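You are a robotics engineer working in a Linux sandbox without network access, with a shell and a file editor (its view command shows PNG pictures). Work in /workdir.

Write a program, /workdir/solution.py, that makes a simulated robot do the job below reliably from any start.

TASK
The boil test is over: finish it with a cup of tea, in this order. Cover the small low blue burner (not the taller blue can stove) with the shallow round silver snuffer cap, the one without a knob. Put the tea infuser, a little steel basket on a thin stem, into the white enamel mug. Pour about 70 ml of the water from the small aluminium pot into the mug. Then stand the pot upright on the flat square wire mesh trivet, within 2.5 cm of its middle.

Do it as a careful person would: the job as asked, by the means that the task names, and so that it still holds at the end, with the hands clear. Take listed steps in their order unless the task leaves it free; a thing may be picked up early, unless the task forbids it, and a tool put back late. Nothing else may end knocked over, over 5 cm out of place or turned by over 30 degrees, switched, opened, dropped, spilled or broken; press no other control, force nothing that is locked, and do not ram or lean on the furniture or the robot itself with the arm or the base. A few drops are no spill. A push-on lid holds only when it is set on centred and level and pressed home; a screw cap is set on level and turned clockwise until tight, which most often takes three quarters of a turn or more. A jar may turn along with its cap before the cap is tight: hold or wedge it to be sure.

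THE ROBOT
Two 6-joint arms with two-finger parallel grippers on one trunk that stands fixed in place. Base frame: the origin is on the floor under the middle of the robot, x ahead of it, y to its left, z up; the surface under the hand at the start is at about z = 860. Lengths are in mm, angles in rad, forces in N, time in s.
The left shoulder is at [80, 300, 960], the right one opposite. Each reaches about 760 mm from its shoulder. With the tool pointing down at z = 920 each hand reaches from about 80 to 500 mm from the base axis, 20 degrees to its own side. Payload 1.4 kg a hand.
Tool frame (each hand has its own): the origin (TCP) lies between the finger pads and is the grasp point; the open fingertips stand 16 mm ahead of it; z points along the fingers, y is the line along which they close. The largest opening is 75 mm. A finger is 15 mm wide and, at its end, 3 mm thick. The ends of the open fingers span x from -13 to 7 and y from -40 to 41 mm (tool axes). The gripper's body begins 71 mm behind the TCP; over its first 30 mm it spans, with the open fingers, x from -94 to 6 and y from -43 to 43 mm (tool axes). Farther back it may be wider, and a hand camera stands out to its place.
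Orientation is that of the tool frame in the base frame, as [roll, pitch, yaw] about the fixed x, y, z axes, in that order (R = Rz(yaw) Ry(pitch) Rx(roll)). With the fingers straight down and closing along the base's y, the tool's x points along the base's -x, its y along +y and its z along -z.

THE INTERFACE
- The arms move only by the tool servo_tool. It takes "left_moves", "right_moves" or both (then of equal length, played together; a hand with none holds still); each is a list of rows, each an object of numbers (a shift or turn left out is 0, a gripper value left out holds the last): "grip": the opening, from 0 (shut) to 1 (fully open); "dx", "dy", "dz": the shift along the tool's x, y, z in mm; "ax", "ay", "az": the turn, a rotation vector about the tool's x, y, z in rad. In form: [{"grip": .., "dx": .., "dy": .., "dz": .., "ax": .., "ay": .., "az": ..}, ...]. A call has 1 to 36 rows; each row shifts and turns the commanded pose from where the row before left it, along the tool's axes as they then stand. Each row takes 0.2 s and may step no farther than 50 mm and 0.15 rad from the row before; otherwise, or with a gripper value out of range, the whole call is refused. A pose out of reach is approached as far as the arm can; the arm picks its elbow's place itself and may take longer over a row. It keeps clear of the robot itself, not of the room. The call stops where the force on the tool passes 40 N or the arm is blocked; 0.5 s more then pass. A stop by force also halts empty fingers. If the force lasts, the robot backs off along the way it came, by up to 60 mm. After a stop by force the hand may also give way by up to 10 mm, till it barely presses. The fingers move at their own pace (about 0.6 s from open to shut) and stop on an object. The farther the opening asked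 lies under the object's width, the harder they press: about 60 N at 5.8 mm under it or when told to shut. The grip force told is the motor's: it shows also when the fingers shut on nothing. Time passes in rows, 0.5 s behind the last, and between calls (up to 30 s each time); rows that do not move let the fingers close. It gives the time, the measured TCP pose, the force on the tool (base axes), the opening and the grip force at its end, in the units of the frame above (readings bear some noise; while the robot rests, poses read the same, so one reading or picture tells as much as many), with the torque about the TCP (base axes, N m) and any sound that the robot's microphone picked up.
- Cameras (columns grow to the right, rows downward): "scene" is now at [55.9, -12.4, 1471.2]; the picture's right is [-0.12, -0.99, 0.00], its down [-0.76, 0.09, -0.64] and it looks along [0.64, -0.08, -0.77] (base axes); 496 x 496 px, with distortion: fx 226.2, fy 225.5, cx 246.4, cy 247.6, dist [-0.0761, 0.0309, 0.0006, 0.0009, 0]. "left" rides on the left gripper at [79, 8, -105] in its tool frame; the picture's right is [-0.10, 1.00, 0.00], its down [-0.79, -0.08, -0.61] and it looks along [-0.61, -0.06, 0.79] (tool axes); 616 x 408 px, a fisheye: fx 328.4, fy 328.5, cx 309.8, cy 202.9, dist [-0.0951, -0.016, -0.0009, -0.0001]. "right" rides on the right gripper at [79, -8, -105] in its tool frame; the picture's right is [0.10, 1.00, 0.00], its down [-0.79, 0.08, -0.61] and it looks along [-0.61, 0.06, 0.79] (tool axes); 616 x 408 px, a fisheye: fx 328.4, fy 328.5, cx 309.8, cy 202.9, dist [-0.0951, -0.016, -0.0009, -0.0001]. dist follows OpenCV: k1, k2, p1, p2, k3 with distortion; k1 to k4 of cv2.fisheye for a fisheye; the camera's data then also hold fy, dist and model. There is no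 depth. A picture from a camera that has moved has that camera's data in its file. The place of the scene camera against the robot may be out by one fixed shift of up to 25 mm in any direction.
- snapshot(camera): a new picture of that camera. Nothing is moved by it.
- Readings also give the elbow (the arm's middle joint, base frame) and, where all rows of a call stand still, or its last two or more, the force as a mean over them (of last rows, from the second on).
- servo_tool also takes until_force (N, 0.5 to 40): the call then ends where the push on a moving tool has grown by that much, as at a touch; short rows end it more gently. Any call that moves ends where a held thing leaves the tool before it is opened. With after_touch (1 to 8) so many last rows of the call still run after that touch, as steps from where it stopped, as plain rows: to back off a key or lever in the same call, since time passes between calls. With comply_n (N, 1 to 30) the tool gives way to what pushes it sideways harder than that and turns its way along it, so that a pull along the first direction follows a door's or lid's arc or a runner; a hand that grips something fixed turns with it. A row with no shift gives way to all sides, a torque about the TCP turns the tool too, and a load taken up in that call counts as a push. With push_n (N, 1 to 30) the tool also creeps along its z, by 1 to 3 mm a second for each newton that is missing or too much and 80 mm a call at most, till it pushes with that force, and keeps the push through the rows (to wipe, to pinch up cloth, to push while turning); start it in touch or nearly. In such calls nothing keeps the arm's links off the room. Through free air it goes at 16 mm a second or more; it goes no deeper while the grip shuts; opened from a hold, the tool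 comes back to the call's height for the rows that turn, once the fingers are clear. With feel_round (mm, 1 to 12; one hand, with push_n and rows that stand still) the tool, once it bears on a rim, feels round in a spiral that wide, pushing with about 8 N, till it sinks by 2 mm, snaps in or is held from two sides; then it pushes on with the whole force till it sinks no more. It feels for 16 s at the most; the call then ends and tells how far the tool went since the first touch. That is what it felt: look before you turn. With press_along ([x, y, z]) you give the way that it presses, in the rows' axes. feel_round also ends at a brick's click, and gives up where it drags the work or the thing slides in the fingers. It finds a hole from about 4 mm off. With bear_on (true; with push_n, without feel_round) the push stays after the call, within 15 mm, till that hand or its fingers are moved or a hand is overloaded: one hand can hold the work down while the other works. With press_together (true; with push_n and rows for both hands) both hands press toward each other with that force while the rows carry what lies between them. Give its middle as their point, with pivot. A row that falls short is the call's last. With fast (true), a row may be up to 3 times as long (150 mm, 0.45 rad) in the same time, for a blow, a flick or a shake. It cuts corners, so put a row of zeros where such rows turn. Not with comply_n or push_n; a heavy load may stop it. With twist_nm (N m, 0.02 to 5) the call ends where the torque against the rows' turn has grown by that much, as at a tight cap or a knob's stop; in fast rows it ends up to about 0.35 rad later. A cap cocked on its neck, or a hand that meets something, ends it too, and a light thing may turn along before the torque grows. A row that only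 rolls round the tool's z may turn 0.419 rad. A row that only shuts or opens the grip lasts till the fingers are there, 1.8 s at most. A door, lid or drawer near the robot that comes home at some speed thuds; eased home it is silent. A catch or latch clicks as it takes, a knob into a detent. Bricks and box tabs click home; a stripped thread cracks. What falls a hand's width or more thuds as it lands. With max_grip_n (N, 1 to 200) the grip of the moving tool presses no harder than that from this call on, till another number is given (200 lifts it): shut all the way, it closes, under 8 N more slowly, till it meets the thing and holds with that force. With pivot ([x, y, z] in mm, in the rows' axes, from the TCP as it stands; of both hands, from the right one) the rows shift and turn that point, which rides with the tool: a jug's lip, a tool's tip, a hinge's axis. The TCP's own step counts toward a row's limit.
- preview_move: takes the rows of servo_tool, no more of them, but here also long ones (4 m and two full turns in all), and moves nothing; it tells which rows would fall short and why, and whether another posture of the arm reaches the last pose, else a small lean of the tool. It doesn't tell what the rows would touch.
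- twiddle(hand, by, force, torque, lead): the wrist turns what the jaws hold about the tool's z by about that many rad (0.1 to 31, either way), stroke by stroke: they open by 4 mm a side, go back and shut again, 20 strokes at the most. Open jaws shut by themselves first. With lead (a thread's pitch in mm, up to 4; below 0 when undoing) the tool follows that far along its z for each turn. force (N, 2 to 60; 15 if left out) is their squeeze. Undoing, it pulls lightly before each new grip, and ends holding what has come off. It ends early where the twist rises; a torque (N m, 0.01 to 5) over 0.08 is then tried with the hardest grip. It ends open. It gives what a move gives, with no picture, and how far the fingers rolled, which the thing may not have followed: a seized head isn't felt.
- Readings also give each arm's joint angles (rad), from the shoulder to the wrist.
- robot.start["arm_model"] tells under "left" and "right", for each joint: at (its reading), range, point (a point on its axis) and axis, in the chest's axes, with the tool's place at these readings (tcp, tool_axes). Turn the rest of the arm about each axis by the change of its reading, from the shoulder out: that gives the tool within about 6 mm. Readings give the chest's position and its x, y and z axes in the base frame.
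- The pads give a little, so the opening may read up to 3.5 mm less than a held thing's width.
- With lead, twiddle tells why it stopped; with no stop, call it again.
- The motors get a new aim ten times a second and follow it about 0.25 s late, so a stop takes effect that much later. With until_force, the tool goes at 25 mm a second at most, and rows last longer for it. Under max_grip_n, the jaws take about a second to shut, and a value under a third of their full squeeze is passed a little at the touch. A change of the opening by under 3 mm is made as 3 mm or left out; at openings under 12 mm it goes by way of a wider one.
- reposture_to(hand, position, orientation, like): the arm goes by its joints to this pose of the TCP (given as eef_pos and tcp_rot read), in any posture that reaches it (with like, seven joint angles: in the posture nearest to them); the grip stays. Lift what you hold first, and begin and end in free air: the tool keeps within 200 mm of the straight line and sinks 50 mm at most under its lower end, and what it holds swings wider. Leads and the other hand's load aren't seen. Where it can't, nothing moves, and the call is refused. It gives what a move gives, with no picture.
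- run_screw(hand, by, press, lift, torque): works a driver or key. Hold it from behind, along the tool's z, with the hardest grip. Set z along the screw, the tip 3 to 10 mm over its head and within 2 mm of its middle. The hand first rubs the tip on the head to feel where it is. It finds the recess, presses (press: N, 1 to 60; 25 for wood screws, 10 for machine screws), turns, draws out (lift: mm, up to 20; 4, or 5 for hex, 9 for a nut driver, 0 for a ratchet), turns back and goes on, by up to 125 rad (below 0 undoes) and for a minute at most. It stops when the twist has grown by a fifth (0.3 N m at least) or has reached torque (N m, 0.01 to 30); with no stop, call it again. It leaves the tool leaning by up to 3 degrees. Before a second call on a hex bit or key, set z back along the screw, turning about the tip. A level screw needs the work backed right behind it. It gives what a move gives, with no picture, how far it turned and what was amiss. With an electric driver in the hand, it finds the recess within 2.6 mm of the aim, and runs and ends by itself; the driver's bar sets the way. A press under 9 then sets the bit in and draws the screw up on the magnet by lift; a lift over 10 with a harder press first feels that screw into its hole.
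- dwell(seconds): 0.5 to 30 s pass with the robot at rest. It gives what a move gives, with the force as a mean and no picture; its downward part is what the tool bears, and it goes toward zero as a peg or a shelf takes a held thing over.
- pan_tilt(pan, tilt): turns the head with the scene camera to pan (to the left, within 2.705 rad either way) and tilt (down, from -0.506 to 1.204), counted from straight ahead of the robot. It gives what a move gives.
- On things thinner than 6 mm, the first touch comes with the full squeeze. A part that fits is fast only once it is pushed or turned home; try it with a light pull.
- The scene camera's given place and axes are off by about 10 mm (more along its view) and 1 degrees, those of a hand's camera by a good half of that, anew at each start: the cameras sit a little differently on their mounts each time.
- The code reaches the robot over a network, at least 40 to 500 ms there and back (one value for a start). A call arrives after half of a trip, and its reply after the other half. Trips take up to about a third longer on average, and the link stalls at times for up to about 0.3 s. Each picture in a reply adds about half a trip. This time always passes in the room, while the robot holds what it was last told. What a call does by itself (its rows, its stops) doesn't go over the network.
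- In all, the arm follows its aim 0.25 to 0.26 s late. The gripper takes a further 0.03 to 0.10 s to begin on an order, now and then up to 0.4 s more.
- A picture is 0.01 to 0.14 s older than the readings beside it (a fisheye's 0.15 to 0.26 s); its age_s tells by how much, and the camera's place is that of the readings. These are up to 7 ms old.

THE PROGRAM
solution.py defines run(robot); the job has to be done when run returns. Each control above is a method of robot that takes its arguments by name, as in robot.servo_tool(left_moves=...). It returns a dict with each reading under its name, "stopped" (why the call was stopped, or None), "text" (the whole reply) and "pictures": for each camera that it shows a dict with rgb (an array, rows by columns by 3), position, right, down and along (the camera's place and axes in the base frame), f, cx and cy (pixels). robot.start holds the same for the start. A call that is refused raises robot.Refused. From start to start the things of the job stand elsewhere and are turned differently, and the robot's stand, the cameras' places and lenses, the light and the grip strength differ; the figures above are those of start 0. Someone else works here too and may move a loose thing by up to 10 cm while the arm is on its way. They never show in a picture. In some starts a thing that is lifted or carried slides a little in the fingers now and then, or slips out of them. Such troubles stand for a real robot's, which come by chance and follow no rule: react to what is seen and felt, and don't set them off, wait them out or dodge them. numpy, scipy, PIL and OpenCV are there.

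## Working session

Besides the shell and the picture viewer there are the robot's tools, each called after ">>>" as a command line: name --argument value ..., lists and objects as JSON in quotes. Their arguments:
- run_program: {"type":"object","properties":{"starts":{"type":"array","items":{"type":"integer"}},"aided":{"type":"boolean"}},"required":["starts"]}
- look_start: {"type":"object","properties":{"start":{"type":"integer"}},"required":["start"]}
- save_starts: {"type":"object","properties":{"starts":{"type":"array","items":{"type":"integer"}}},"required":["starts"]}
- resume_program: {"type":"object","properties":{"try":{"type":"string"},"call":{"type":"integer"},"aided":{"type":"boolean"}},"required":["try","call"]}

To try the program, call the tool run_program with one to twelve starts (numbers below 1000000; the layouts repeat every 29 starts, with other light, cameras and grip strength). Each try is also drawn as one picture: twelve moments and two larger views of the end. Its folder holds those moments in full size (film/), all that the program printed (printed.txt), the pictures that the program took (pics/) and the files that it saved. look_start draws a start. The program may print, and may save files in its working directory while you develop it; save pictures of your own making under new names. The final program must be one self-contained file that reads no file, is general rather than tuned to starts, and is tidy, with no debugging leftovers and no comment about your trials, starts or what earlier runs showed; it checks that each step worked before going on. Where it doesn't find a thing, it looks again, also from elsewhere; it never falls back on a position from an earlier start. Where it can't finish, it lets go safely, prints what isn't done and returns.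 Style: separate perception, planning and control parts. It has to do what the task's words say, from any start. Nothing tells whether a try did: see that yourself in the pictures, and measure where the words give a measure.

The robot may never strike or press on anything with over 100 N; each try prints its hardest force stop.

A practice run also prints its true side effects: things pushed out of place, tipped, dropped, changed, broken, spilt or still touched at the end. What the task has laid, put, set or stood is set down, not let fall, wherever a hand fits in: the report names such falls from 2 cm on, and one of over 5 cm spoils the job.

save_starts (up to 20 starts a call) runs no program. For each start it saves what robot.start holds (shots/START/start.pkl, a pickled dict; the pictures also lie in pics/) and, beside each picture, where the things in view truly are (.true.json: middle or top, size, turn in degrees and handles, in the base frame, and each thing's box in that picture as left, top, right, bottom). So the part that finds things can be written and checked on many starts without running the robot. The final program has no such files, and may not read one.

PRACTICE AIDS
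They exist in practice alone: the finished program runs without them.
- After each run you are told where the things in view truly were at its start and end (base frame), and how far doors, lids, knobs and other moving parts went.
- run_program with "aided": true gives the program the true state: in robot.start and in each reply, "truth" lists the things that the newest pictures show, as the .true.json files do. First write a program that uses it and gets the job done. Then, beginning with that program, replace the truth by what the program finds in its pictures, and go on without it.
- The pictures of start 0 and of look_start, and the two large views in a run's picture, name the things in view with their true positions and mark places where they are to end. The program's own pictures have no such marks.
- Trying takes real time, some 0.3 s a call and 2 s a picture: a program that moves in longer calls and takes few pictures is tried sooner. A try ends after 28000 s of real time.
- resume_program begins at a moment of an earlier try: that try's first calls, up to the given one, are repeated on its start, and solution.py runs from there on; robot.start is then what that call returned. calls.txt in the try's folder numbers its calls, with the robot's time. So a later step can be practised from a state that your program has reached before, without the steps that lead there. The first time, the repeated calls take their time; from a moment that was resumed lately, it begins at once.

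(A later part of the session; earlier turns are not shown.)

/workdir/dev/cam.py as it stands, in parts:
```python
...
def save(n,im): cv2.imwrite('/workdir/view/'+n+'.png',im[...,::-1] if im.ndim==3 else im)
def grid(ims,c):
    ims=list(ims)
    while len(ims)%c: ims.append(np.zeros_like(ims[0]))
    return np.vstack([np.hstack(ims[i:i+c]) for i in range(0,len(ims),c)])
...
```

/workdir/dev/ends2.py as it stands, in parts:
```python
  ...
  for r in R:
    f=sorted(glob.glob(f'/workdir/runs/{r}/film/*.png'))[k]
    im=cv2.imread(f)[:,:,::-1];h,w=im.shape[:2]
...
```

View /workdir/view/ends2.png

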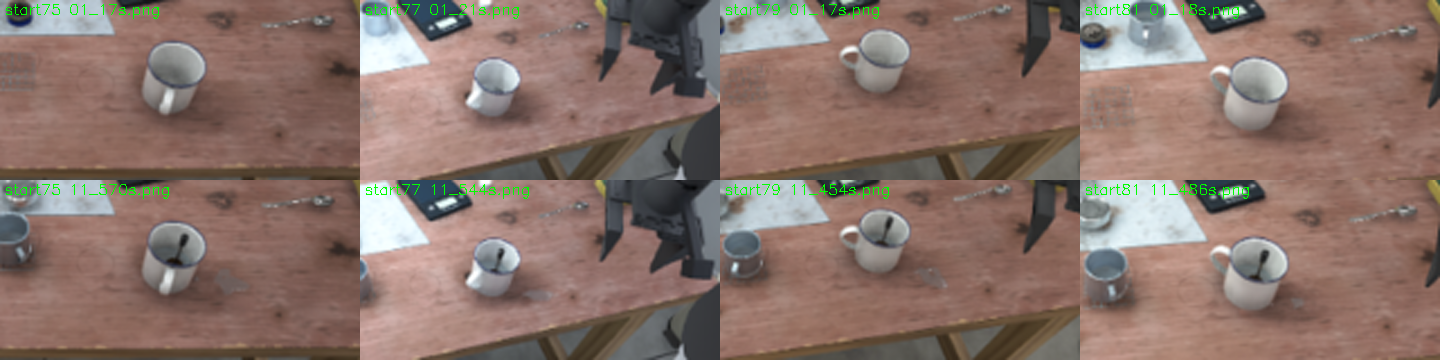

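```bash
cd /workdir; sed -n 1690,1932p solution.py
```

```text
                if apart(self.world.at[target].pos, supposed.pos) > 10:
                    break
            else:
                return
        raise Setback(f"the {target.name} doesn't stay in its place")

    def over(self, foot):
        planner, arm = self.planner, self.arm
        for margin in EASY + TIGHT + [LEAST]:
            above = planner.first_with_route(arm.pose, planner.over(arm.load, foot, margin), arm.load)
            if above:
                return above
        raise Setback(f"the {arm.load.shape.name} can't be set down there as it is held")

    def lower(self, foot):
        """Lowers the load, as it is turned, till it stands at the place under it; tells if it got all the way down."""
        arm = self.arm
        upright = turn(UP * bearing((arm.pose @ arm.load.pose).R[:, 0]))
        tool = self.planner.standing(arm.load, Pose(foot, upright), TIGHT[-1])
        descent = GRASP_STYLES[arm.load.shape].descent
        for height in (descent - 8, 10):
            arm.arrive(tool.shifted(UP * height), speed=40)
        arm.settle(tool.shifted(-UP), tries=4, speed=25)
        return arm.pose.pos[2] - tool.pos[2] < 4.5

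    def release(self, floor):
        arm = self.arm
        self.world.at[arm.load.shape] = (arm.pose @ arm.load.pose).levelled(floor)
        arm.load = None
        arm.follow([arm.pose])
        arm.grip(arm.gap + 15)
        arm.follow([self.planner.backed_off(arm.pose) or arm.pose], 50)
        arm.grip(OPENING)

    def put_down(self, foot):
        self.check_load()
        self.carry(self.route_to(self.over(foot)))
        self.check_load()
        self.lower(foot)
        self.release(foot[2])

    def level(self):
        """Turns a tipped load upright."""
        arm = self.arm
        axis = (arm.pose @ arm.load.pose).z
        if axis[2] < np.cos(15 * DEG):
            arm.follow([arm.pose + np.r_[18 * UP, unit(np.cross(axis, UP)) * np.arccos(axis[2])]], 110)

    def let_go(self):
        """Stands what the hand still holds on the bench."""
        arm, load = self.arm, self.arm.load
        if load:
            self.world.doubtful.add(load.shape)
            arm.play([arm.command] * 3)
            if arm.holding:
                self.level()
                tool, planner = load.tool_for(self.rest), self.planner
                if apart(arm.pose.pos, tool.pos) > 10:
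                    arm.follow(planner.route(arm.pose, tool, load) or planner.high_route(arm.pose, tool, load), 60)
                arm.settle(tool, tries=3)
            self.release(load.shape.floor)
        elif arm.gap < OPENING - 3:
            arm.grip(OPENING)

    def take(self, shape, goals, also_movable=()):
        """Picks a thing up so that it can be taken to a goal; where that is hard, first makes it easier to get at."""
        for moves_left in (2, 1, 0):
            self.inspect(shape)
            movable = [*also_movable, shape] if moves_left else []
            taken, choice, foot = plan_taking(self.planners(), shape, goals, movable)
            self.pick(taken, *choice)
            if foot is None:
                return
            self.put_down(foot)


# ======================================================================================
# Control: the job
# ======================================================================================

class Job:
    """Each step does its work and then checks it; one that hasn't worked raises Setback and is begun again."""

    WANTED, TOO_LITTLE = 70.0, 59.0
    TRIES = 8
    CAP_SEAT, MUG_FLOOR = 8.0, 3.5
    # The hand's swing and roll, in degrees, for looking into the pot.
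    POT_VIEWS = [(0, 0), (35, -90), (-35, 90), (0, 90), (0, -90), (20, 0), (-20, 0), (18, -90), (-18, 90)]

    def __init__(self, robot):
        self.hands = Hands(robot)
        self.world, self.at = self.hands.world, self.hands.world.at
        self.poured, self.before_pour = 0.0, None

    def attempt(self, step):
        for tries_left in reversed(range(self.TRIES)):
            try:
                self.hands.let_go()
                for shape in filter(self.world.doubtful.__contains__, self.world.loose()):
                    self.hands.inspect(shape)
                return step()
            except Setback as setback:
                if not tries_left:
                    raise
                print(f"Trying again: {setback}")

    def snuff(self):
        def seat():
            return self.at[BURNER].pos + UP * self.CAP_SEAT

        hands = self.hands
        hands.take(CAP, goals_at(seat()), also_movable=[INFUSER])
        for _ in range(3):
            hands.bring_to(BURNER, lambda: hands.over(seat()))
            burner = hands.confirm(BURNER)
            self.at[BURNER] = burner.levelled(BURNER.floor)
            if hands.lower(burner.pos + UP * self.CAP_SEAT):
                break
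            hands.lift(hands.arm.pose)
        hands.release(seat()[2])
        uncovered = self.world.track(BURNER, hands.inspect(CAP), sight=0)
        if uncovered or apart(self.at[CAP].pos, self.at[BURNER].pos) > CAP.radius:
            raise Setback("the cap isn't on the burner")
        self.world.join(BURNER, CAP)

    def infuse(self):
        def seat():
            return self.at[MUG].pos + UP * self.MUG_FLOOR + out_of_stream

        hands = self.hands
        hands.glance()
        pouring = choose_grasp(hands.planners(), POT, self.can_serve(75 * DEG), EASY)
        out_of_stream = -14 * heading((pouring[0] if pouring else hands.arms["right"]).model.outward(self.at[MUG].pos))
        hands.take(INFUSER, goals_at(seat()))
        hands.bring_to(MUG, lambda: hands.over(seat()))
        hands.lower(seat())
        hands.release(seat()[2])
        view = hands.inspect(MUG)
        fit, seen = STEM.find([view], self.at[MUG].pos + UP * self.MUG_FLOOR, MUG.radius - INFUSER.radius)
        if fit < World.SEEN:
            raise Setback("the infuser isn't in the mug")
        self.at[INFUSER] = seen
        self.world.join(INFUSER, MUG)

    def trivet_top(self):
        return self.at[TRIVET].pos + UP * TRIVET.height

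    def can_serve(self, tilt):
        """The goals for a pot that is first to be tipped so far over the mug."""
        def goals(planner, load, margin):
            ends = list(islice(planner.over(load, self.trivet_top(), margin), 2))
            return ends if ends and (not tilt or any(planner.pours(load, tilt, margin.reach))) else []
        return goals

    def measure_pot(self):
        """The volume in the pot, or None if no two views agree on it; also finds its handle, and the trivet.

        A flat view gives the level best, but it takes a steep one to see the little that is left after a pour.
        """
        full = self.before_pour is None and not self.poured
        steepest = (37 if full else 55) * DEG
        views, volumes, agreed = [self.hands.inspect(POT)], [], False
        for view in filter(None, (self.hands.close_view(POT, swing=swing * DEG, roll=roll * DEG, steepest=steepest)
                                  for swing, roll in self.POT_VIEWS)):
            views.append(view)
            if full:
                self.at[POT] = POT.with_handle(views, self.at[POT])
            volumes += filter(None, [Water.measure(view, POT.pinpoint(view, self.at[POT])[1])])
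            agreed = sum(abs(volume - np.median(volumes)) < 4 for volume in volumes) > 1
            if len(volumes) > 2 and agreed:
                break
        on_trivet = apart(self.at[POT].pos, self.at[TRIVET].pos) < TRIVET.radius
        if on_trivet and not self.world.track(TRIVET, views[0], sight=0):
            raise Setback("the trivet isn't under the pot")
        return float(np.median(volumes)) if agreed else None

    def pour(self, volume, last_tilt):
        def best():
            for spare_reach in (18, LEAST.reach):
                for one in hands.planner.pours(arm.load, last_tilt, spare_reach):
                    return one
            raise Setback("the pot can't be poured as it is held")

        hands, arm = self.hands, self.hands.arm
        first_tilt = Water.tilt_keeping(volume, head=-4)
        hands.bring_to(MUG, lambda: best().tool(0))
        hands.check_hold()
        plan = best()
        hands.carry(hands.route_to(plan.tool(0)))
        arm.follow([plan.tool(tilt) for tilt in np.linspace(0, first_tilt, 6)], 60)
        arm.settle(plan.tool(first_tilt))
        things = {**self.at, MUG: hands.confirm(MUG)}
        hands.check_hold()
        plan = Pour(Planner(arm.model, things, [POT]), arm.load, plan.upright, plan.way)
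        arm.settle(plan.tool(first_tilt))
        self.before_pour = volume
        arm.play([arm.aim(tool) for tool in plan.stroke(first_tilt, last_tilt)], fast=True)
        hands.level()

    def serve(self):
        """Pours what is still missing and stands the pot on the trivet, till both are seen to be done."""
        hands = self.hands
        for _ in range(4):
            volume = self.measure_pot()
            if self.before_pour is not None:
                if volume is None:
                    print("The water left in the pot can't be made out; the amount is reckoned from the pot's tilt")
                self.poured = self.WANTED if volume is None else self.poured + self.before_pour - volume
                self.before_pour = None
            enough = self.poured > self.TOO_LITTLE
            if enough and apart(self.at[POT].pos, self.at[TRIVET].pos) < 16:
                return
            if not enough and volume is None:
                raise Setback("the water in the pot can't be made out")
            tilt = 0 if enough else Water.tilt_keeping(volume + self.poured - self.WANTED)
            hands.take(POT, self.can_serve(tilt))
            if tilt:
                self.pour(volume, tilt)
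            hands.bring_to(TRIVET, lambda: hands.over(self.trivet_top()))
            hands.lower(self.trivet_top())
            hands.release(self.trivet_top()[2])
        raise Trouble(f"{self.poured:.0f} ml are poured")


def run(robot):
    job = Job(robot)
    steps = [("find the things", job.hands.prepare),
             ("cover the burner", job.snuff),
             ("put the infuser into the mug", job.infuse),
             ("pour the water and stand the pot on the trivet", job.serve)]
    try:
        while steps:
            job.attempt(steps[0][1])
            steps.pop(0)
        print(f"Done, with about {job.poured:.0f} ml in the mug")
    except Exception as trouble:
        print(f"Not done: {'; '.join(name for name, _ in steps)} ({trouble})")
    for _ in range(3):
        try:
            job.hands.let_go()
            return job.hands.go(Hands.PARK)
        except Exception as trouble:
            print(f"The hands aren't clear yet ({trouble})")
```

```bash
cd /workdir; grep -n "^def \|^class \|^    def \|^# " solution.py | awk -F'(' '{print $1}' | tr '\n' ';' | sed 's/  */ /g'; ls runs | sed -n '/^05/p' | tr '\n' ' '; wc -l dev/src/*
```

```text
26:class Trouble;30:class Setback;34:# ======================================================================================;35:# Geometry;36:# ======================================================================================;38:def unit;42:def turn;46:def turn_vector;50:def heading;54:def bearing;58:def wrap;62:def apart;67:def lattice;71:def level_grid;75:def on_bench;81:class Pose:;86: def z;89: def __matmul__;92: def __sub__;96: def __add__;99: def shifted;102: def levelled;105: def inverse;108: def apply;111: def steps_to;118:# ======================================================================================;119:#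 Perception: cameras and their true poses;120:# ======================================================================================;122:def blur;126:def sample;134:def flanks;141:def across;146:def climb;161:class Photo:;166:class View:;169: def __init__;182: def rgb;186: def cues;189: def field;197: def whole;202: def project;219: def edge_width;224: def without;242:def finger_outlines;247:def find_mount;255: def rise;265:class Overhead:;271: def __init__;287: def texture;292: def outdated;295: def shared_detail;299:def patch_offset;314:class Ties:;319: def __init__;348: def misfit;364:class BenchMap:;374: def __init__;379: def balance;387: def error;390: def adjust;409: def consensus;421: def expect;426: def locate;449: def add;464: def note_clutter;471: def off_clutter;475:# ======================================================================================;476:# Perception: the things of the job;477:# ======================================================================================;479:def ramp;483:def thin_dips;487:class Cues:;492: def __init__;506: def edges;516:def recent_cues;520:def arc;525:def sides;530:def loop;536:def facing;549:def edges_along;559:class Shape:;572: def radius;576: def height;579: def outlines;584: def in_sight;587: def colour_fit;596: def edge_fit;601: def fit;619: def find;627: def pinpoint;660: def with_handle;677:class Mesh:;685: def outlines;688: def in_sight;695: def pattern;702: def find;757:class Water:;765: def bore;769: def below;777: def kept;782: def tilt_keeping;788: def measure;806:class World:;811: def __init__;814: def join;818: def loose;821: def move;827: def in_sight;830: def unhidden;840: def search;847: def track;872:# ======================================================================================;873:#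 Planning: the arm;874:# ======================================================================================;879:def tool_axes;884:class Kinematics:;893: def __init__;906: def chain;915: def forward;918: def inverse;933: def jacobian;937: def error_basis;950:class ArmModel:;955: def __init__;959: def error;962: def as_read;969: def reaches;978: def outward;981: def easy_pose;990:# ======================================================================================;991:# Planning: grasps, paths and the pour;992:# ======================================================================================;995:class Load:;1001: def tool_for;1005: def held_at;1010: def hand_yaw;1016:class Margin:;1029:def hand_balls;1040:def thing_balls;1049:def posts;1058:class Planner:;1068: def __init__;1073: def ignoring;1076: def supposing;1080: def balls;1087: def beside_posts;1090: def lens_room;1094: def room;1100: def lift_for_room;1105: def lowest;1109: def drawn_in;1117: def way_up;1125: def skim;1140: def route;1153: def high_route;1156: def swing;1162: def viewpoint;1179: def backed_off;1182: def approachable;1191: def grasps;1203: def standing;1212: def over;1223: def first_with_route;1226: def free;1232: def free_places;1241: def refuge;1249: def pours;1267:class Pour:;1277: def tool;1285: def stroke;1294:class Hold:;1302:class GraspStyle:;1325:def goals_at;1329:def choose_grasp;1347:def plan_taking;1362:# ======================================================================================;1363:# Control: one arm;1364:# ======================================================================================;1366:class Arm:;1375: def __init__;1382: def note;1394: def pose;1397: def play;1412: def aim;1416: def follow;1424: def correction;1430: def settle;1447: def arrive;1451: def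 grip;1454: def picture;1458: def look;1469:# ======================================================================================;1470:# Control: looking, picking and placing;1471:# ======================================================================================;1473:class Hands:;1483: def __init__;1495: def planner;1498: def planners;1503: def travel;1507: def go;1512: def use;1517: def route_to;1523: def carry;1529: def prepare;1550: def located_view;1555: def survey;1563: def search;1569: def observe;1576: def close_view;1590: def inspect;1604: def glance;1610: def check_grip;1614: def check_load;1626: def check_hold;1633: def confirm;1642: def pick;1662: def lift;1667: def lookout;1676: def bring_to;1696: def over;1704: def lower;1715: def release;1724: def put_down;1731: def level;1738: def let_go;1754: def take;1766:# ======================================================================================;1767:# Control: the job;1768:# ======================================================================================;1770:class Job:;1779: def __init__;1784: def attempt;1796: def snuff;1815: def infuse;1834: def trivet_top;1837: def can_serve;1844: def measure_pot;1866: def pour;1889: def serve;1914:def run;050_start62 050_start63 050_start64 050_start65 051_start66 051_start67 051_start68 051_start69 052_start70 052_start71 052_start72 052_start73 053_start2 053_start25 053_start4 053_start43 054_start74 054_start75 054_start77 054_start78 055_start79 055_start80 055_start81 055_start82 056_start105 056_start84 056_start85 056_start86   117 dev/src/1_base.py
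  358 dev/src/2_view.py
  403 dev/src/3_things.py
  118 dev/src/4_kin.py
  374 dev/src/5_plan.py
  113 dev/src/6_arm.py
  493 dev/src/7_job.py
   63 dev/src/devtools.py
 2039 total
```

```bash
cd /workdir; sed -n 712,804p solution.py; sed -n 1010,1104p solution.py; sed -n 1249,1323p solution.py; sed -n 1366,1450p solution.py; sed -n 1610,1641p solution.py
```

```text
        wires, seen = total / (weight + 1e-6), (weight > 1e-3).astype(np.float32)
        wires = (wires - blur(wires, 4) / (blur(seen, 4) + 1e-6)) * seen
        spread = np.sqrt(cv2.boxFilter(wires ** 2 + 0.03 ** 2, -1, (65, 65), normalize=False))[40:-40, 40:-40]
        found = []
        for yaw in np.arange(0, 90, 2.5) * DEG:
            pattern = self.pattern(yaw)
            shown = cv2.matchTemplate(seen + 0.1, pattern ** 2, cv2.TM_CCORR)
            fits = cv2.matchTemplate(wires, pattern, cv2.TM_CCORR) / spread / np.sqrt(shown)
            _, fit, _, (j, i) = cv2.minMaxLoc(fits)
            found.append((fit, Pose(grid[i + 40, j + 40] - UP, turn(UP * yaw))))
        return max(found, key=lambda one: one[0])


CAP = Shape("snuffer cap", SHEET_Z, [(32.3, 0, 19)],
            [arc(31.3, 19, 95, 265, 12), arc(30.3, 19, -85, 85, 10), arc(31.8, 0, -85, 85, 12), *sides(32.3, 2, 16, 5)],
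            [("metal", np.vstack([arc(r, 18, pieces=6)[1:] for r in (10, 24)]))])
BURNER = Shape("burner", SHEET_Z, [(24.5, 0, 22)],
               [arc(24.2, 17.5, 95, 265, 10), arc(24.2, 16.5, -85, 85, 10), arc(24.1, 0.8, -85, 85, 10),
                *sides(24.2, 2, 16, 10)],
               [("blue", np.vstack([arc(24.2, z, -60, 60, 4) for z in (6, 11)])),
                ("dull", arc(19.5, 18.5, pieces=10)[1:]),
                ("lit", np.vstack([arc(34, 0, -90, 90, 4), arc(32, 22, 100, 260, 6)]))])
POT = Shape("pot", SHEET_Z, [(34, 0, 20), (33, 20, 58.7)],
            [arc(32.6, 58.5, 95, 265, 12), arc(31.3, 58.2, -90, 90, 10), arc(31, 54.7, -80, 80, 6),
             arc(33.3, 0.3, -85, 85, 14), *sides(np.linspace(33.9, 30.7, 8), 5, 50, 7)],
            [("metal", arc(32, 58, pieces=12)[1:]),
             ("grey", arc(29, 52, 120, 240, 6)),
             ("dull", arc(29, 50, 120, 240, 6))],
            loop(31.5, 18, 16, 43.5))
MUG = Shape("mug", BENCH_Z, [(43, 0, 80)],
            [arc(43, 78.5), arc(39.5, 78.5), arc(39.5, 1.5, -85, 85, 12), *sides(40.6, 8, 72, 6)],
            [("grey", arc(33, 78.5, 60, 300, 8)), ("line", arc(41.4, 78.5, pieces=16)[1:])],
            loop(41, 32, 24, 78))
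STEM = Shape("infuser's stem", BENCH_Z, [(2, 32, 83), (5, 83, 105)],
             [*sides(4.8, 85, 103, 4), arc(3.8, 104.8, 120, 240, 2), arc(4.4, 83.2, -60, 60, 2),
              *sides(1.8, 50, 80, 4)],
             [("dark", sides(0, 88, 101, 3)[0]),
              ("grey", sides(0, 88, 101, 3)[0]),
              ("lit", np.vstack(sides(11, 60, 100, 3)))])
INFUSER = Shape("infuser", BENCH_Z, [(14.5, 0, 32), *STEM.body],
                [arc(14.5, 31.5, pieces=12), arc(13.8, 0.5, -80, 80, 5), *sides(14, 3, 28, 3), *STEM.lines],
                [("metal", arc(9, 33, -130, 130, 6)), *STEM.colours])
TRIVET = Mesh()


class Water:
    """The water in the pot, whose bore narrows from the floor to the neck."""

    FLOOR, LIP = 1.5, np.array([31.5, 58.3])
    LOPSIDED = np.array([-1.1, -1.65, 0])  # how far the water's edge lies off the pot's axis near the floor
    HEAD = 6.5  # how high the water stands over the lip in a brisk pour

    @staticmethod
    def bore(height):
        return np.interp(height, [5, 52], [33.0, 29.8])

    @classmethod
    def below(cls, level, tilt=0.0):
        """The volume under a surface that stands this high over the pot's foot."""
        heights = np.arange(cls.FLOOR + 0.025, cls.LIP[1], 0.05)
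        bore = cls.bore(heights)
        dry = np.clip((heights * np.cos(tilt) - level) / (bore * np.sin(tilt) + 1e-9), -1, 1)
        return (bore ** 2 * (np.arccos(dry) - dry * np.sqrt(1 - dry ** 2))).sum() * 0.05 / 1000

    @classmethod
    def kept(cls, tilt, head):
        """The most that the pot holds at a tilt."""
        return cls.below(cls.LIP @ [-np.sin(tilt), np.cos(tilt)] + head, tilt)

    @classmethod
    def tilt_keeping(cls, volume, head=HEAD):
        ends = 0, 95 * DEG
        volume = np.clip(volume, cls.kept(ends[1], head), cls.kept(ends[0], head))
        return brentq(lambda tilt: cls.kept(tilt, head) - volume, *ends)

    @classmethod
    def measure(cls, view, pose):
        """The volume that the water's edge on the pot's far wall gives, or None if it doesn't show."""
        heights = np.arange(cls.FLOOR, 46, 0.25)
        wall = np.vstack([
            facing(arc(cls.bore(h) + 2 * deep, h, 110, 250, 40), view, pose.apply([cls.LOPSIDED * deep ** 2]), UP)
            for h, deep in zip(heights, (cls.LIP[1] - heights) / 50)])
        rays = view.pose.pos - wall
        at_rim = wall + rays * (cls.LIP[1] - heights)[:, None, None] / rays[..., 2:]
        pixels = view.project(wall)
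        seen = sample(view.clear, pixels) * (apart(at_rim, pose.pos) < cls.LIP[0] - 3.5)
        light = sample(np.log(view.cues.rgb.mean(-1)), pixels)
        both = seen[:-8] * seen[8:]
        step = (np.tanh((light[:-8] - light[8:]) / 0.15) * both).sum(1) / (both.sum(1) + 5)
        heights = heights[4:-4]
        edge = heights[(step > 0.45 * step.max()) & (heights < heights[step.argmax()] + 7)]
        return cls.below(edge[-1] - 1.5) if step.max() > 0.28 else None

    def hand_yaw(self):
        """Which way the hand faces, in the thing's axes."""
        return bearing(np.cross(self.pose.R[1], UP))


@dataclass(frozen=True)
class Margin:
    room: float   # from the things round about
    reach: float  # left to the arm, which gets unsteady when it is stretched out
    tip: int      # how many degrees a load may be tipped so that it gets farther


EASY = [Margin(24, 24, 0), Margin(13, 24, 0), Margin(24, 14, 0), Margin(13, 14, 0),
        Margin(13, 14, 4), Margin(13, 14, 8)]
TIGHT = [Margin(13, 9, 8), Margin(6, 14, 11), Margin(6, 9, 11)]
LEAST = Margin(3, ArmModel.SPARE_REACH, 11)


@lru_cache(maxsize=None)
def hand_balls(gap):
    """Balls (x, y, z, radius) in tool axes that cover the fingers, the gripper, the wrist and the camera."""
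    finger = np.array([[1, 2, 11, 6], [-2, 3, 0, 8], [-6, 4, -16, 13],
                       [-4, 8, -38, 14], [-28, 5, -36, 14], [-4, 12, -62, 16]])
    body = [[x, y, -88, 25] for x in (-15, -45, -72) for y in (-25, 25)] + [[-44, 0, z, 40] for z in (-130, -170)]
    racks = [[-2, y, -68, 12] for y in (-30, -10, 10, 30)]
    camera = [[83, -7, -112, 14], [83, 7, -112, 14], [68, 0, -135, 12], [50, 0, -150, 12], [25, 0, -160, 12]]
    return np.vstack([(finger + [0, gap / 2, 0, 0]) * [1, side, 1, 1] for side in (-1, 1)] + [body, racks, camera])


@lru_cache(maxsize=None)
def thing_balls(shape):
    """Balls in the thing's own axes that cover its wall and its handle."""
    wall = [[*(heading(angle) * (radius - 2) + UP * height), 2]
            for radius, low, high in shape.body
            for height in np.linspace(low + 2, high - 2, int((high - low) / 8) + 1)
            for angle in np.linspace(0, 2 * np.pi, int(radius * 0.8), endpoint=False)]
    return np.array(wall + [[radius, 0, height, 5] for radius, height in shape.handle])


def posts(shape, pose):
    """Upright cylinders (x, y, top, radius) that cover a thing."""
    tipped = np.sqrt(max(1 - pose.z[2] ** 2, 0))
    body = [[*(pose.apply(UP * height) + UP * radius * tipped), radius]
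            for radius, low, high in shape.body
            for height in np.linspace(high, low, 1 + int(tipped * (high - low) / 6))]
    return body + [[*pose.apply([radius, 0, height + 3]), 9] for radius, height in shape.handle[1:6:2]]


class Planner:
    """Chooses poses and paths that an arm reaches and that keep clear of the things on the bench."""

    CARRY_Z, TRAVEL_Z = BENCH_Z + 28, BENCH_Z + 125
    NEAREST_X = 400  # things are kept well back from the bench's front edge
    AMPLE_ROOM, FAIR_ROOM, SCANT_ROOM = 24, 13, 5
    SWINGS = np.arange(-70, 71, 5) * DEG
    APPROACH = 42.0
    LENS = np.array([79.0, 0.0, -105.0])

    def __init__(self, model, things, ignore=()):
        self.model, self.things = model, things
        standing = [post for shape, pose in things.items() if shape not in ignore for post in posts(shape, pose)]
        self.posts = np.array(standing + [[0, 0, 0, 0]])

    def ignoring(self, *shapes):
        return Planner(self.model, self.things, shapes)

    def supposing(self, shape, foot):
        return Planner(self.model, {**self.things, shape: Pose(foot, self.things[shape].R)})

    @staticmethod
    def balls(tool, load=None, hand=True):
        parts = [(tool, hand_balls(OPENING))] if hand else []
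        if load:
            parts.append((tool @ load.pose, thing_balls(load.shape)))
        centres = np.vstack([pose.apply(balls[:, :3]) for pose, balls in parts])
        return centres, np.hstack([balls[:, 3] for _, balls in parts])

    def beside_posts(self, centres):
        return np.maximum(apart(centres[:, None], self.posts[:, :3]) - self.posts[:, 3], 0)

    def lens_room(self, tool):
        """The camera's clearance from the bench, which counts for more as the bench is flat and well known."""
        return 2.5 * (tool.apply(self.LENS)[2] - 14 - SHEET_Z)

    def room(self, tool, load=None):
        """The clearance of the hand and its load from the things and the bench."""
        centres, radii = self.balls(tool, load)
        gaps = np.hypot(self.beside_posts(centres), np.maximum(centres[:, 2:] - self.posts[:, 2], 0)).min(1) - radii
        return min(gaps.min(), self.lens_room(tool))

    def lift_for_room(self, tool, load, room):
        centres, radii = self.balls(tool, load)
        overlap = (radii[:, None] + room) ** 2 - self.beside_posts(centres) ** 2
        return np.where(overlap > 0, self.posts[:, 2] + np.sqrt(np.abs(overlap)) - centres[:, 2:], 0).max()

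    def pours(self, load, last_tilt, spare_reach):
        """The pours that the arm can do with the pot held so, the best first."""
        mug, infuser = self.things[MUG].pos, self.things[INFUSER].apply(UP * 100)
        hand_yaw, outward = load.hand_yaw, self.model.outward(mug)
        choices = []
        for swing, aside in product(self.SWINGS[::2], np.arange(-55, 56, 11) * DEG):
            pour = Pour(self, load, turn(UP * (outward + swing - hand_yaw)), heading(outward + swing + aside))
            off_handle = abs(wrap(hand_yaw + aside)) / DEG
            off_stream = min(apart(infuser, mug + pour.way * along) for along in (-25, -10, 5, 20))
            cost = (np.interp(off_handle, [25, 60], [100, 0]) + np.interp(off_stream, [5, 16], [50, 0])
                    + 0.2 * abs(swing) / DEG + 0.2 * abs(abs(aside) / DEG - 35))
            choices.append((cost, pour))
        for _, pour in sorted(choices, key=lambda choice: choice[0]):
            if all(self.model.reaches(pour.tool(tilt), spare_reach) for tilt in np.linspace(last_tilt + 3 * DEG, 0, 6)):
                yield pour


@dataclass(frozen=True)
class Pour:
    """The pot tips toward a level direction, about its lip, low over the mug."""

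    planner: Planner
    load: Load
    upright: np.ndarray
    way: np.ndarray

    STEP = 2.9 * DEG

    def tool(self, tilt, ahead=16.0):
        """The tool's pose at a tilt, with the lip so far past the mug's middle."""
        tipping = turn(np.cross(UP, self.way) * tilt)
        lip = self.planner.things[MUG].pos + UP * MUG.height + self.way * ahead
        pot = Pose(lip - tipping @ (self.way * Water.LIP[0] + UP * Water.LIP[1]), tipping @ self.upright)
        tool = self.load.tool_for(pot)
        return tool.shifted(UP * self.planner.lift_for_room(tool, self.load, 10))

    def stroke(self, first, last):
        """A pose for each row. A slow stream would cling to the wall, so the pot tips briskly, and sharply back."""
        tilts = np.linspace(first, last, int(np.clip((last - first) / self.STEP + 1.5, 3, 27)))[1:]
        forth = [(tilt, np.interp(tilt - first, [0, 10 * DEG], [16, 4])) for tilt in tilts]
        back = [(max(last - by * DEG, 0), ahead) for by, ahead in [(12, 9), (25, 26), (37, 44)] + [(45, 38)] * 6]
        return [self.tool(*where) for where in forth + back]


@dataclass(frozen=True)
class Hold:
    pad: tuple             # a point between the pads, in tool axes
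    point: tuple           # the point of the thing that it goes to
    cost: float = 0
    off_handle: float = 0  # the least angle between the fingers' closing line and the thing's handle, in degrees


@dataclass(frozen=True)
class GraspStyle:
    leans: tuple          # range of the hand's lean, in degrees
    best_lean: float
    force: float
    widths: tuple         # the openings at which the thing may be held
    descent: float        # how far it comes straight down to its goal
    holds: tuple
    far_holds: tuple = ()  # these reach farther, but serve only to bring the thing closer


GRASP_STYLES = {
    CAP: GraspStyle(leans=(20, 60), best_lean=38, force=20, widths=(63,), descent=28,
                    holds=(Hold((-1, 0, 7), (0, 0, 14.5)), Hold((-2, 0, 11), (0, 0, 14), 8)),
                    far_holds=(Hold((0, 0, 12), (0, 0, 19), 20),)),
    INFUSER: GraspStyle(leans=(14, 58), best_lean=28, force=25, widths=(10,), descent=88,
                        holds=(Hold((-1, 0, 6), (0, 0, 95)),)),
    POT: GraspStyle(leans=(36, 76), best_lean=46, force=35, widths=(63, 8.5), descent=20,
                    holds=(Hold((-1, 0, 1), (0, 0, 35), 0, 33), Hold((-1, 0, 3), (0, 0, 43), 8, 33),
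                           Hold((-2, 0, 7), (0, 0, 45), 16, 33)),
                    far_holds=(Hold((0, 0, 11), (0, 0, 59), 25), Hold((0, 0, 10), (44, 0, 36), 0, 65))),
}

class Arm:
    """Moves one hand to true poses and takes its pictures."""

    ROW_TIME, ROW_KEYS = 0.2, ("dx", "dy", "dz", "ax", "ay", "az")
    BACKLASH = 0.12 * DEG
    MM_WORTH = np.array([1, 1, 1, 80, 80, 80])
    SAG_RANGE = np.array([[-20, -20, -16, -20, -20, -20], [20, 20, 28, 20, 20, 20]]) / MM_WORTH
    JIGGLE = np.outer([2, -2, 1.5, -1, 0], UP)

    def __init__(self, robot, model):
        self.robot, self.model, self.side, self.kin = robot, model, model.side, model.kin
        self.sign = 1 if self.side == "left" else -1
        self.q, self.slack, self.sag, self.load = self.kin.at, np.zeros(6), np.zeros(6), None
        self.note(robot.start)
        self.command = self.read

    def note(self, reply):
        def reading(name):
            return np.array(reply[f"{self.side}_{name}"], float)

        self.read = Pose(reading("eef_pos"), Rotation.from_euler("xyz", reading("tcp_rot")).as_matrix())
        self.gap = float(reading("finger_gap"))
        self.holding = self.gap > 2 and reading("grip_force") > 4
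        self.stopped = reply["stopped"] or ("it fell short" if "out of reach" in reply["text"] else None)
        q = self.kin.inverse(self.read)[0]
        self.q, self.slack = q, np.clip(self.slack + (q - self.q) / self.BACKLASH, -1, 1)

    @property
    def pose(self):
        return self.read + self.model.error(self.q, self.read.pos, self.slack)

    def play(self, commands, grip=None, **options):
        """Sends a list of commanded poses, one for each row."""
        for first in range(0, len(commands), 36):
            rows = []
            for command in commands[first:first + 36]:
                step = self.command.inverse() @ command
                rows.append(dict(zip(self.ROW_KEYS, map(float, [*step.pos, *turn_vector(step.R)]))))
                self.command = command
            if grip is not None:
                rows[0]["grip"] = float(np.clip(grip / OPENING, 0, 1))
            self.note(self.robot.servo_tool(**{f"{self.side}_moves": rows}, **options))
            if self.stopped:
                self.command = self.read
                raise Setback(f"the {self.side} arm stopped: {self.stopped}")

    def aim(self, pose):
        """The command that brings the tool to a true pose."""
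        return self.model.as_read(pose, self.slack) + self.sag

    def follow(self, poses, speed=130.0):
        """Moves through true poses in straight lines; the speed is in mm/s."""
        self.sag[2] = max(self.sag[2], 0)
        commands = [self.command]
        for pose in poses:
            commands += commands[-1].steps_to(self.aim(pose), self.ROW_TIME * speed)
        self.play(commands[1:])

    def correction(self, pose):
        """The part of the way to a pose that small turns of the joints can make up."""
        J = self.kin.jacobian(self.q, self.read.pos) * self.MM_WORTH[:, None]
        turns = np.linalg.solve(J.T @ J + 45 ** 2 * np.eye(6), J.T @ ((pose - self.pose) * self.MM_WORTH))
        return J @ turns / self.MM_WORTH

    def settle(self, pose, within=2.0, tries=9, speed=50.0):
        """Eases to a true pose and works off the joints' sag there; gives the distance that is left.

        Each move ends with a fading jiggle, which keeps the joints from sticking.
        """
        unsagged, step = self.model.as_read(pose, self.slack), np.zeros(6)
        for tried in range(tries):
            if tried:
                overshot = (self.correction(pose) * step)[:3].sum() < 0
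                step = self.correction(pose) * (0.5 if overshot else 0.8)
                self.sag = np.clip(self.sag + step, *self.SAG_RANGE)
            goal = unsagged + self.sag
            self.play([*self.command.steps_to(goal, self.ROW_TIME * speed), *map(goal.shifted, self.JIGGLE)])
            if np.linalg.norm(self.correction(pose) * self.MM_WORTH) < within:
                break
        return np.linalg.norm(pose.pos - self.pose.pos)

    def arrive(self, pose, **options):
        if self.settle(pose, **options) > 7:
            raise Setback(f"something is in the way of the {self.side} hand")

    def check_grip(self):
        if all(abs(self.arm.gap - width) > 6 for width in GRASP_STYLES[self.arm.load.shape].widths):
            raise Setback(f"the {self.arm.load.shape.name} isn't in the hand")

    def check_load(self):
        """Measures how the load sits in the fingers; gives the view."""
        arm, shape = self.arm, self.arm.load.shape
        view = arm.look()
        self.check_grip()
        supposed = arm.pose @ arm.load.pose
        fit, seen = shape.pinpoint(view.whole(), supposed, hinge=arm.pose.R[:, 1])
        if fit > World.SEEN:
            arm.load = Load(shape, arm.pose.inverse() @ seen)
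        self.world.at[shape] = arm.pose @ arm.load.pose
        return view

    def check_hold(self):
        """A load that has slid down to the fingertips mustn't go high; it is to be stood nearby and taken anew."""
        load = self.arm.load
        if load.held_at > max(self.first_hold.held_at + 7, load.shape.height - 6):
            self.rest = self.planner.refuge(load, self.rest)
            raise Setback(f"the {load.shape.name} has slid in the fingers")

    def confirm(self, target):
        """Measures the load and what is under it in one view."""
        view, supposed = self.check_load(), self.world.at[target]
        fit, seen = target.pinpoint(self.world.unhidden(view, target), supposed)
        if fit < World.SEEN or np.linalg.norm(seen.pos - supposed.pos) > 16:
            self.world.doubtful.add(target)
            raise Setback(f"the {target.name} isn't under the {self.arm.load.shape.name}")
        return seen
```

```bash
cd /workdir/dev; cat > wet.py <<'E'
import sys,glob,cv2,numpy as np
from cam import save,grid
R=[r for p in sys.argv[1:] for r in sorted(glob.glob(f'/workdir/runs/{p}*'))]
ims=[]
for r in R:
    F=sorted(glob.glob(f'{r}/film/*.png'))
    a,b=[cv2.imread(F[k])[:,:,::-1] for k in (1,-1)]
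    # mug: white blob in lower bench area
    f=cv2.GaussianBlur(a.astype(np.float32),(0,0),1);g=cv2.GaussianBlur(b.astype(np.float32),(0,0),1)
    d=(g[...,2]-g[...,0])-(f[...,2]-f[...,0])
    h,w=d.shape
    sl=np.s_[int(.36*h):int(.66*h),int(.38*w):int(.72*w)]
    c=b[sl].astype(np.float32).copy()
    c[...,1]+=np.clip(d[sl]-3,0,12)*8
    c=cv2.resize(np.clip(c,0,255).astype(np.uint8),(326,180),interpolation=cv2.INTER_CUBIC)
    P=sorted(glob.glob(f'{r}/pics/*.png'))
    cv2.putText(c,r.split('/')[-1]+' '+P[-6].split('_')[-1][:-4],(4,14),0,.5,(255,255,0));ims.append(c)
save('wet',grid(ims,min(5,len(ims))))
E
python3 wet.py 050 051 052 053 054 055 056
```

```text
(no output)
```

View /workdir/view/wet.png

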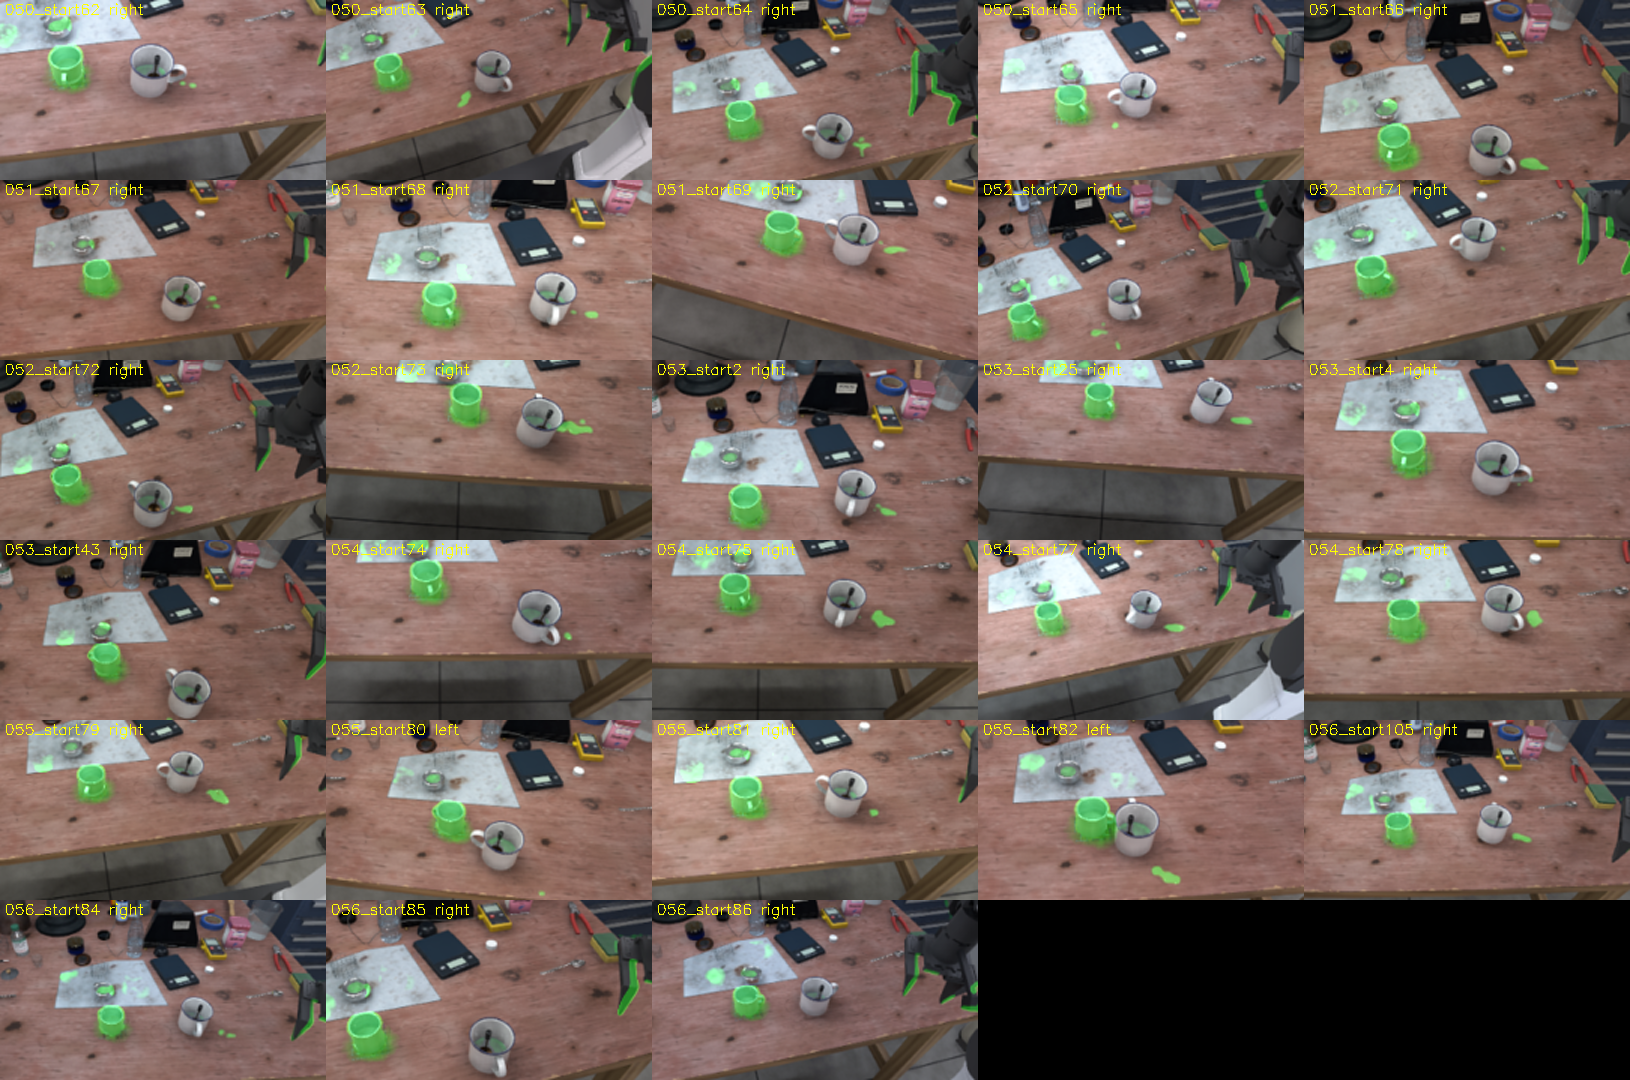

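```bash
cd /workdir; ls runs/056_start84; grep -rIl -i "spil" runs dev/*.md dev/*.txt 2>/dev/null | head; ls runs | tr '\n' ' ' | cut -c1-2600; ls dev | tr '\n' ' '
```

```text
calls.txt
film
film.png
pics
printed.txt
solution.py
003_start0 004_start1 004_start11 004_start3 005_start11 006_start0 007_start4 008_start14 009_start14 010_start5 011_start5 012_start5 013_start5 013_start6 013_start7 013_start8 014_start5 015_start5 016_start5 017_start5 018_start34 018_start5 019_start1 019_start11 019_start18 019_start34 020_start1 021_start1 022_start11 022_start17 022_start25 023_start25 024_start25 025_start25 026_start25 027_start25 028_start1 028_start10 028_start12 028_start20 028_start22 028_start4 028_start47 028_start8 029_start4 030_start4 031_start1 031_start20 031_start8 031_start9 032_start10 032_start16 032_start22 032_start8 033_start15 033_start7 034_start1 034_start10 034_start12 034_start20 035_start1 035_start10 035_start16 035_start28 036_start1 037_start11 037_start22 037_start24 037_start9 038_start0 038_start1 038_start2 038_start3 039_start2 039_start4 039_start5 039_start6 040_start4 041_start4 042_start4 043_start4 044_start17 044_start25 044_start7 044_start8 045_start25 046_start41 046_start42 046_start43 046_start44 047_start48 047_start49 047_start50 047_start52 048_start54 048_start55 048_start56 048_start76 049_start58 049_start59 049_start60 049_start61 050_start62 050_start63 050_start64 050_start65 051_start66 051_start67 051_start68 051_start69 052_start70 052_start71 052_start72 052_start73 053_start2 053_start25 053_start4 053_start43 054_start74 054_start75 054_start77 054_start78 055_start79 055_start80 055_start81 055_start82 056_start105 056_start84 056_start85 056_start86 
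build.sh cam.py ed.py ends.py ends2.py exp_base.py exp_setup.py flag.py kin.py lg.sh lib.py list.py old pics.py pud.py resume.sh sm.py src t1.py t10.py t11.py t12.py t13.py t14.py t15.py t16.py t17.py t18.py t19.py t2.py t20.py t21.py t22.py t23.py t24.py t25.py t26.py t27.py t28.py t29.py t3.py t30.py t31.py t32.py t33.py t34.py t35.py t36.py t37.py t38.py t4.py t5.py t6.py t7.py t8.py t9.py tplan.py tplan2.py view.py w1.py w2.py w3.py w4.py wet.py x1.py x2.py x3.py x4.py x5.py x6.py x7.py x8.py x9.py 
```

```bash
cd /workdir/dev; cat pud.py; ls -la --time-style=+%H:%M pud.py; for r in ../runs/0[0-4]*; do [ -f $r/solution.py ] && echo "$(basename $r) $(grep -A8 'def stroke' $r/solution.py | md5sum | cut -c1-4) $(grep -m1 '^    STEP' $r/solution.py | tr -s ' ')"; done | awk '{k=$2 $3 $4 $5; if(k!=p){print}; p=k}'; python3 wet.py 014 015 016 017 018 019 020 021 022 023 024 025 026 027 028
```

```text
from lib import *
ims=[]
for r in sys.argv[1:]:
  for v in views(r+'*',lambda i,d:d['tag']=='after'): ims.append(show(v,.8)[90:])
save('a',grid(ims,2))
-rw-r--r-- 1 agent agent 152 15:26 pud.py
003_start0 d41d 
019_start1 fffd  STEP = 2.4 * DEG
025_start25 9b20  STEP = 2.4 * DEG
026_start25 7377  STEP = 2.4 * DEG
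027_start25 c321  STEP = 2.4 * DEG
028_start1 259b  STEP = 2.9 * DEG
029_start4 3e7a  STEP = 2.9 * DEG
030_start4 e4d3  STEP = 2.9 * DEG
031_start1 1322  STEP = 2.9 * DEG
049_start58 1d68  STEP = 2.9 * DEGTraceback (most recent call last):
  File "/workdir/dev/wet.py", line 17, in <module>
    cv2.putText(c,r.split('/')[-1]+' '+P[-6].split('_')[-1][:-4],(4,14),0,.5,(255,255,0));ims.append(c)
                                       ~^^^^
IndexError: list index out of range
```

View /workdir/view/wet.png

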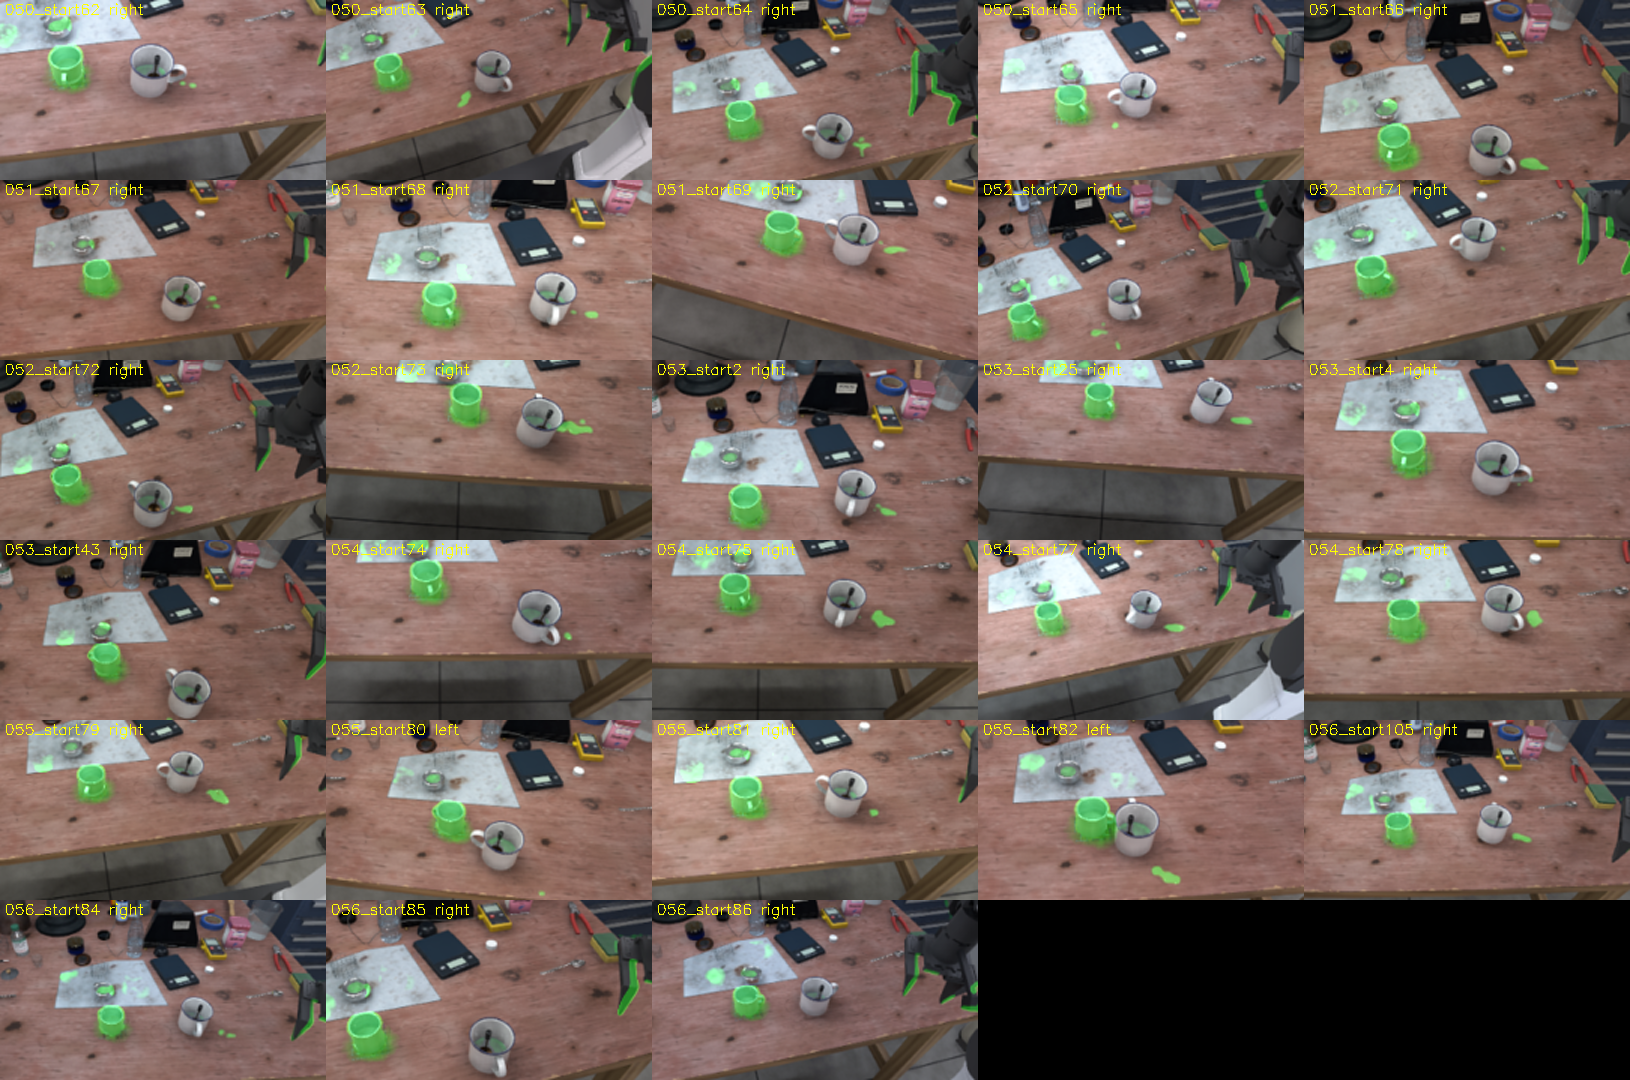

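```bash
cd /workdir/dev; sed -i "s/+' '+P\[-6\].split('_')\[-1\]\[:-4\]//" wet.py; python3 wet.py 010 011 012 013 014 015 016 017 018 019 022 023 024 025 026 027; grep -n -i "spil\|puddle\|drip\|cling" x*.py exp_*.py w[1-4].py old/* 2>/dev/null | grep -v "A pose for each row" | cut -c1-170 | head
```

```text
Traceback (most recent call last):
  File "/workdir/dev/wet.py", line 7, in <module>
    a,b=[cv2.imread(F[k])[:,:,::-1] for k in (1,-1)]
                    ~^^^
IndexError: list index out of range
```

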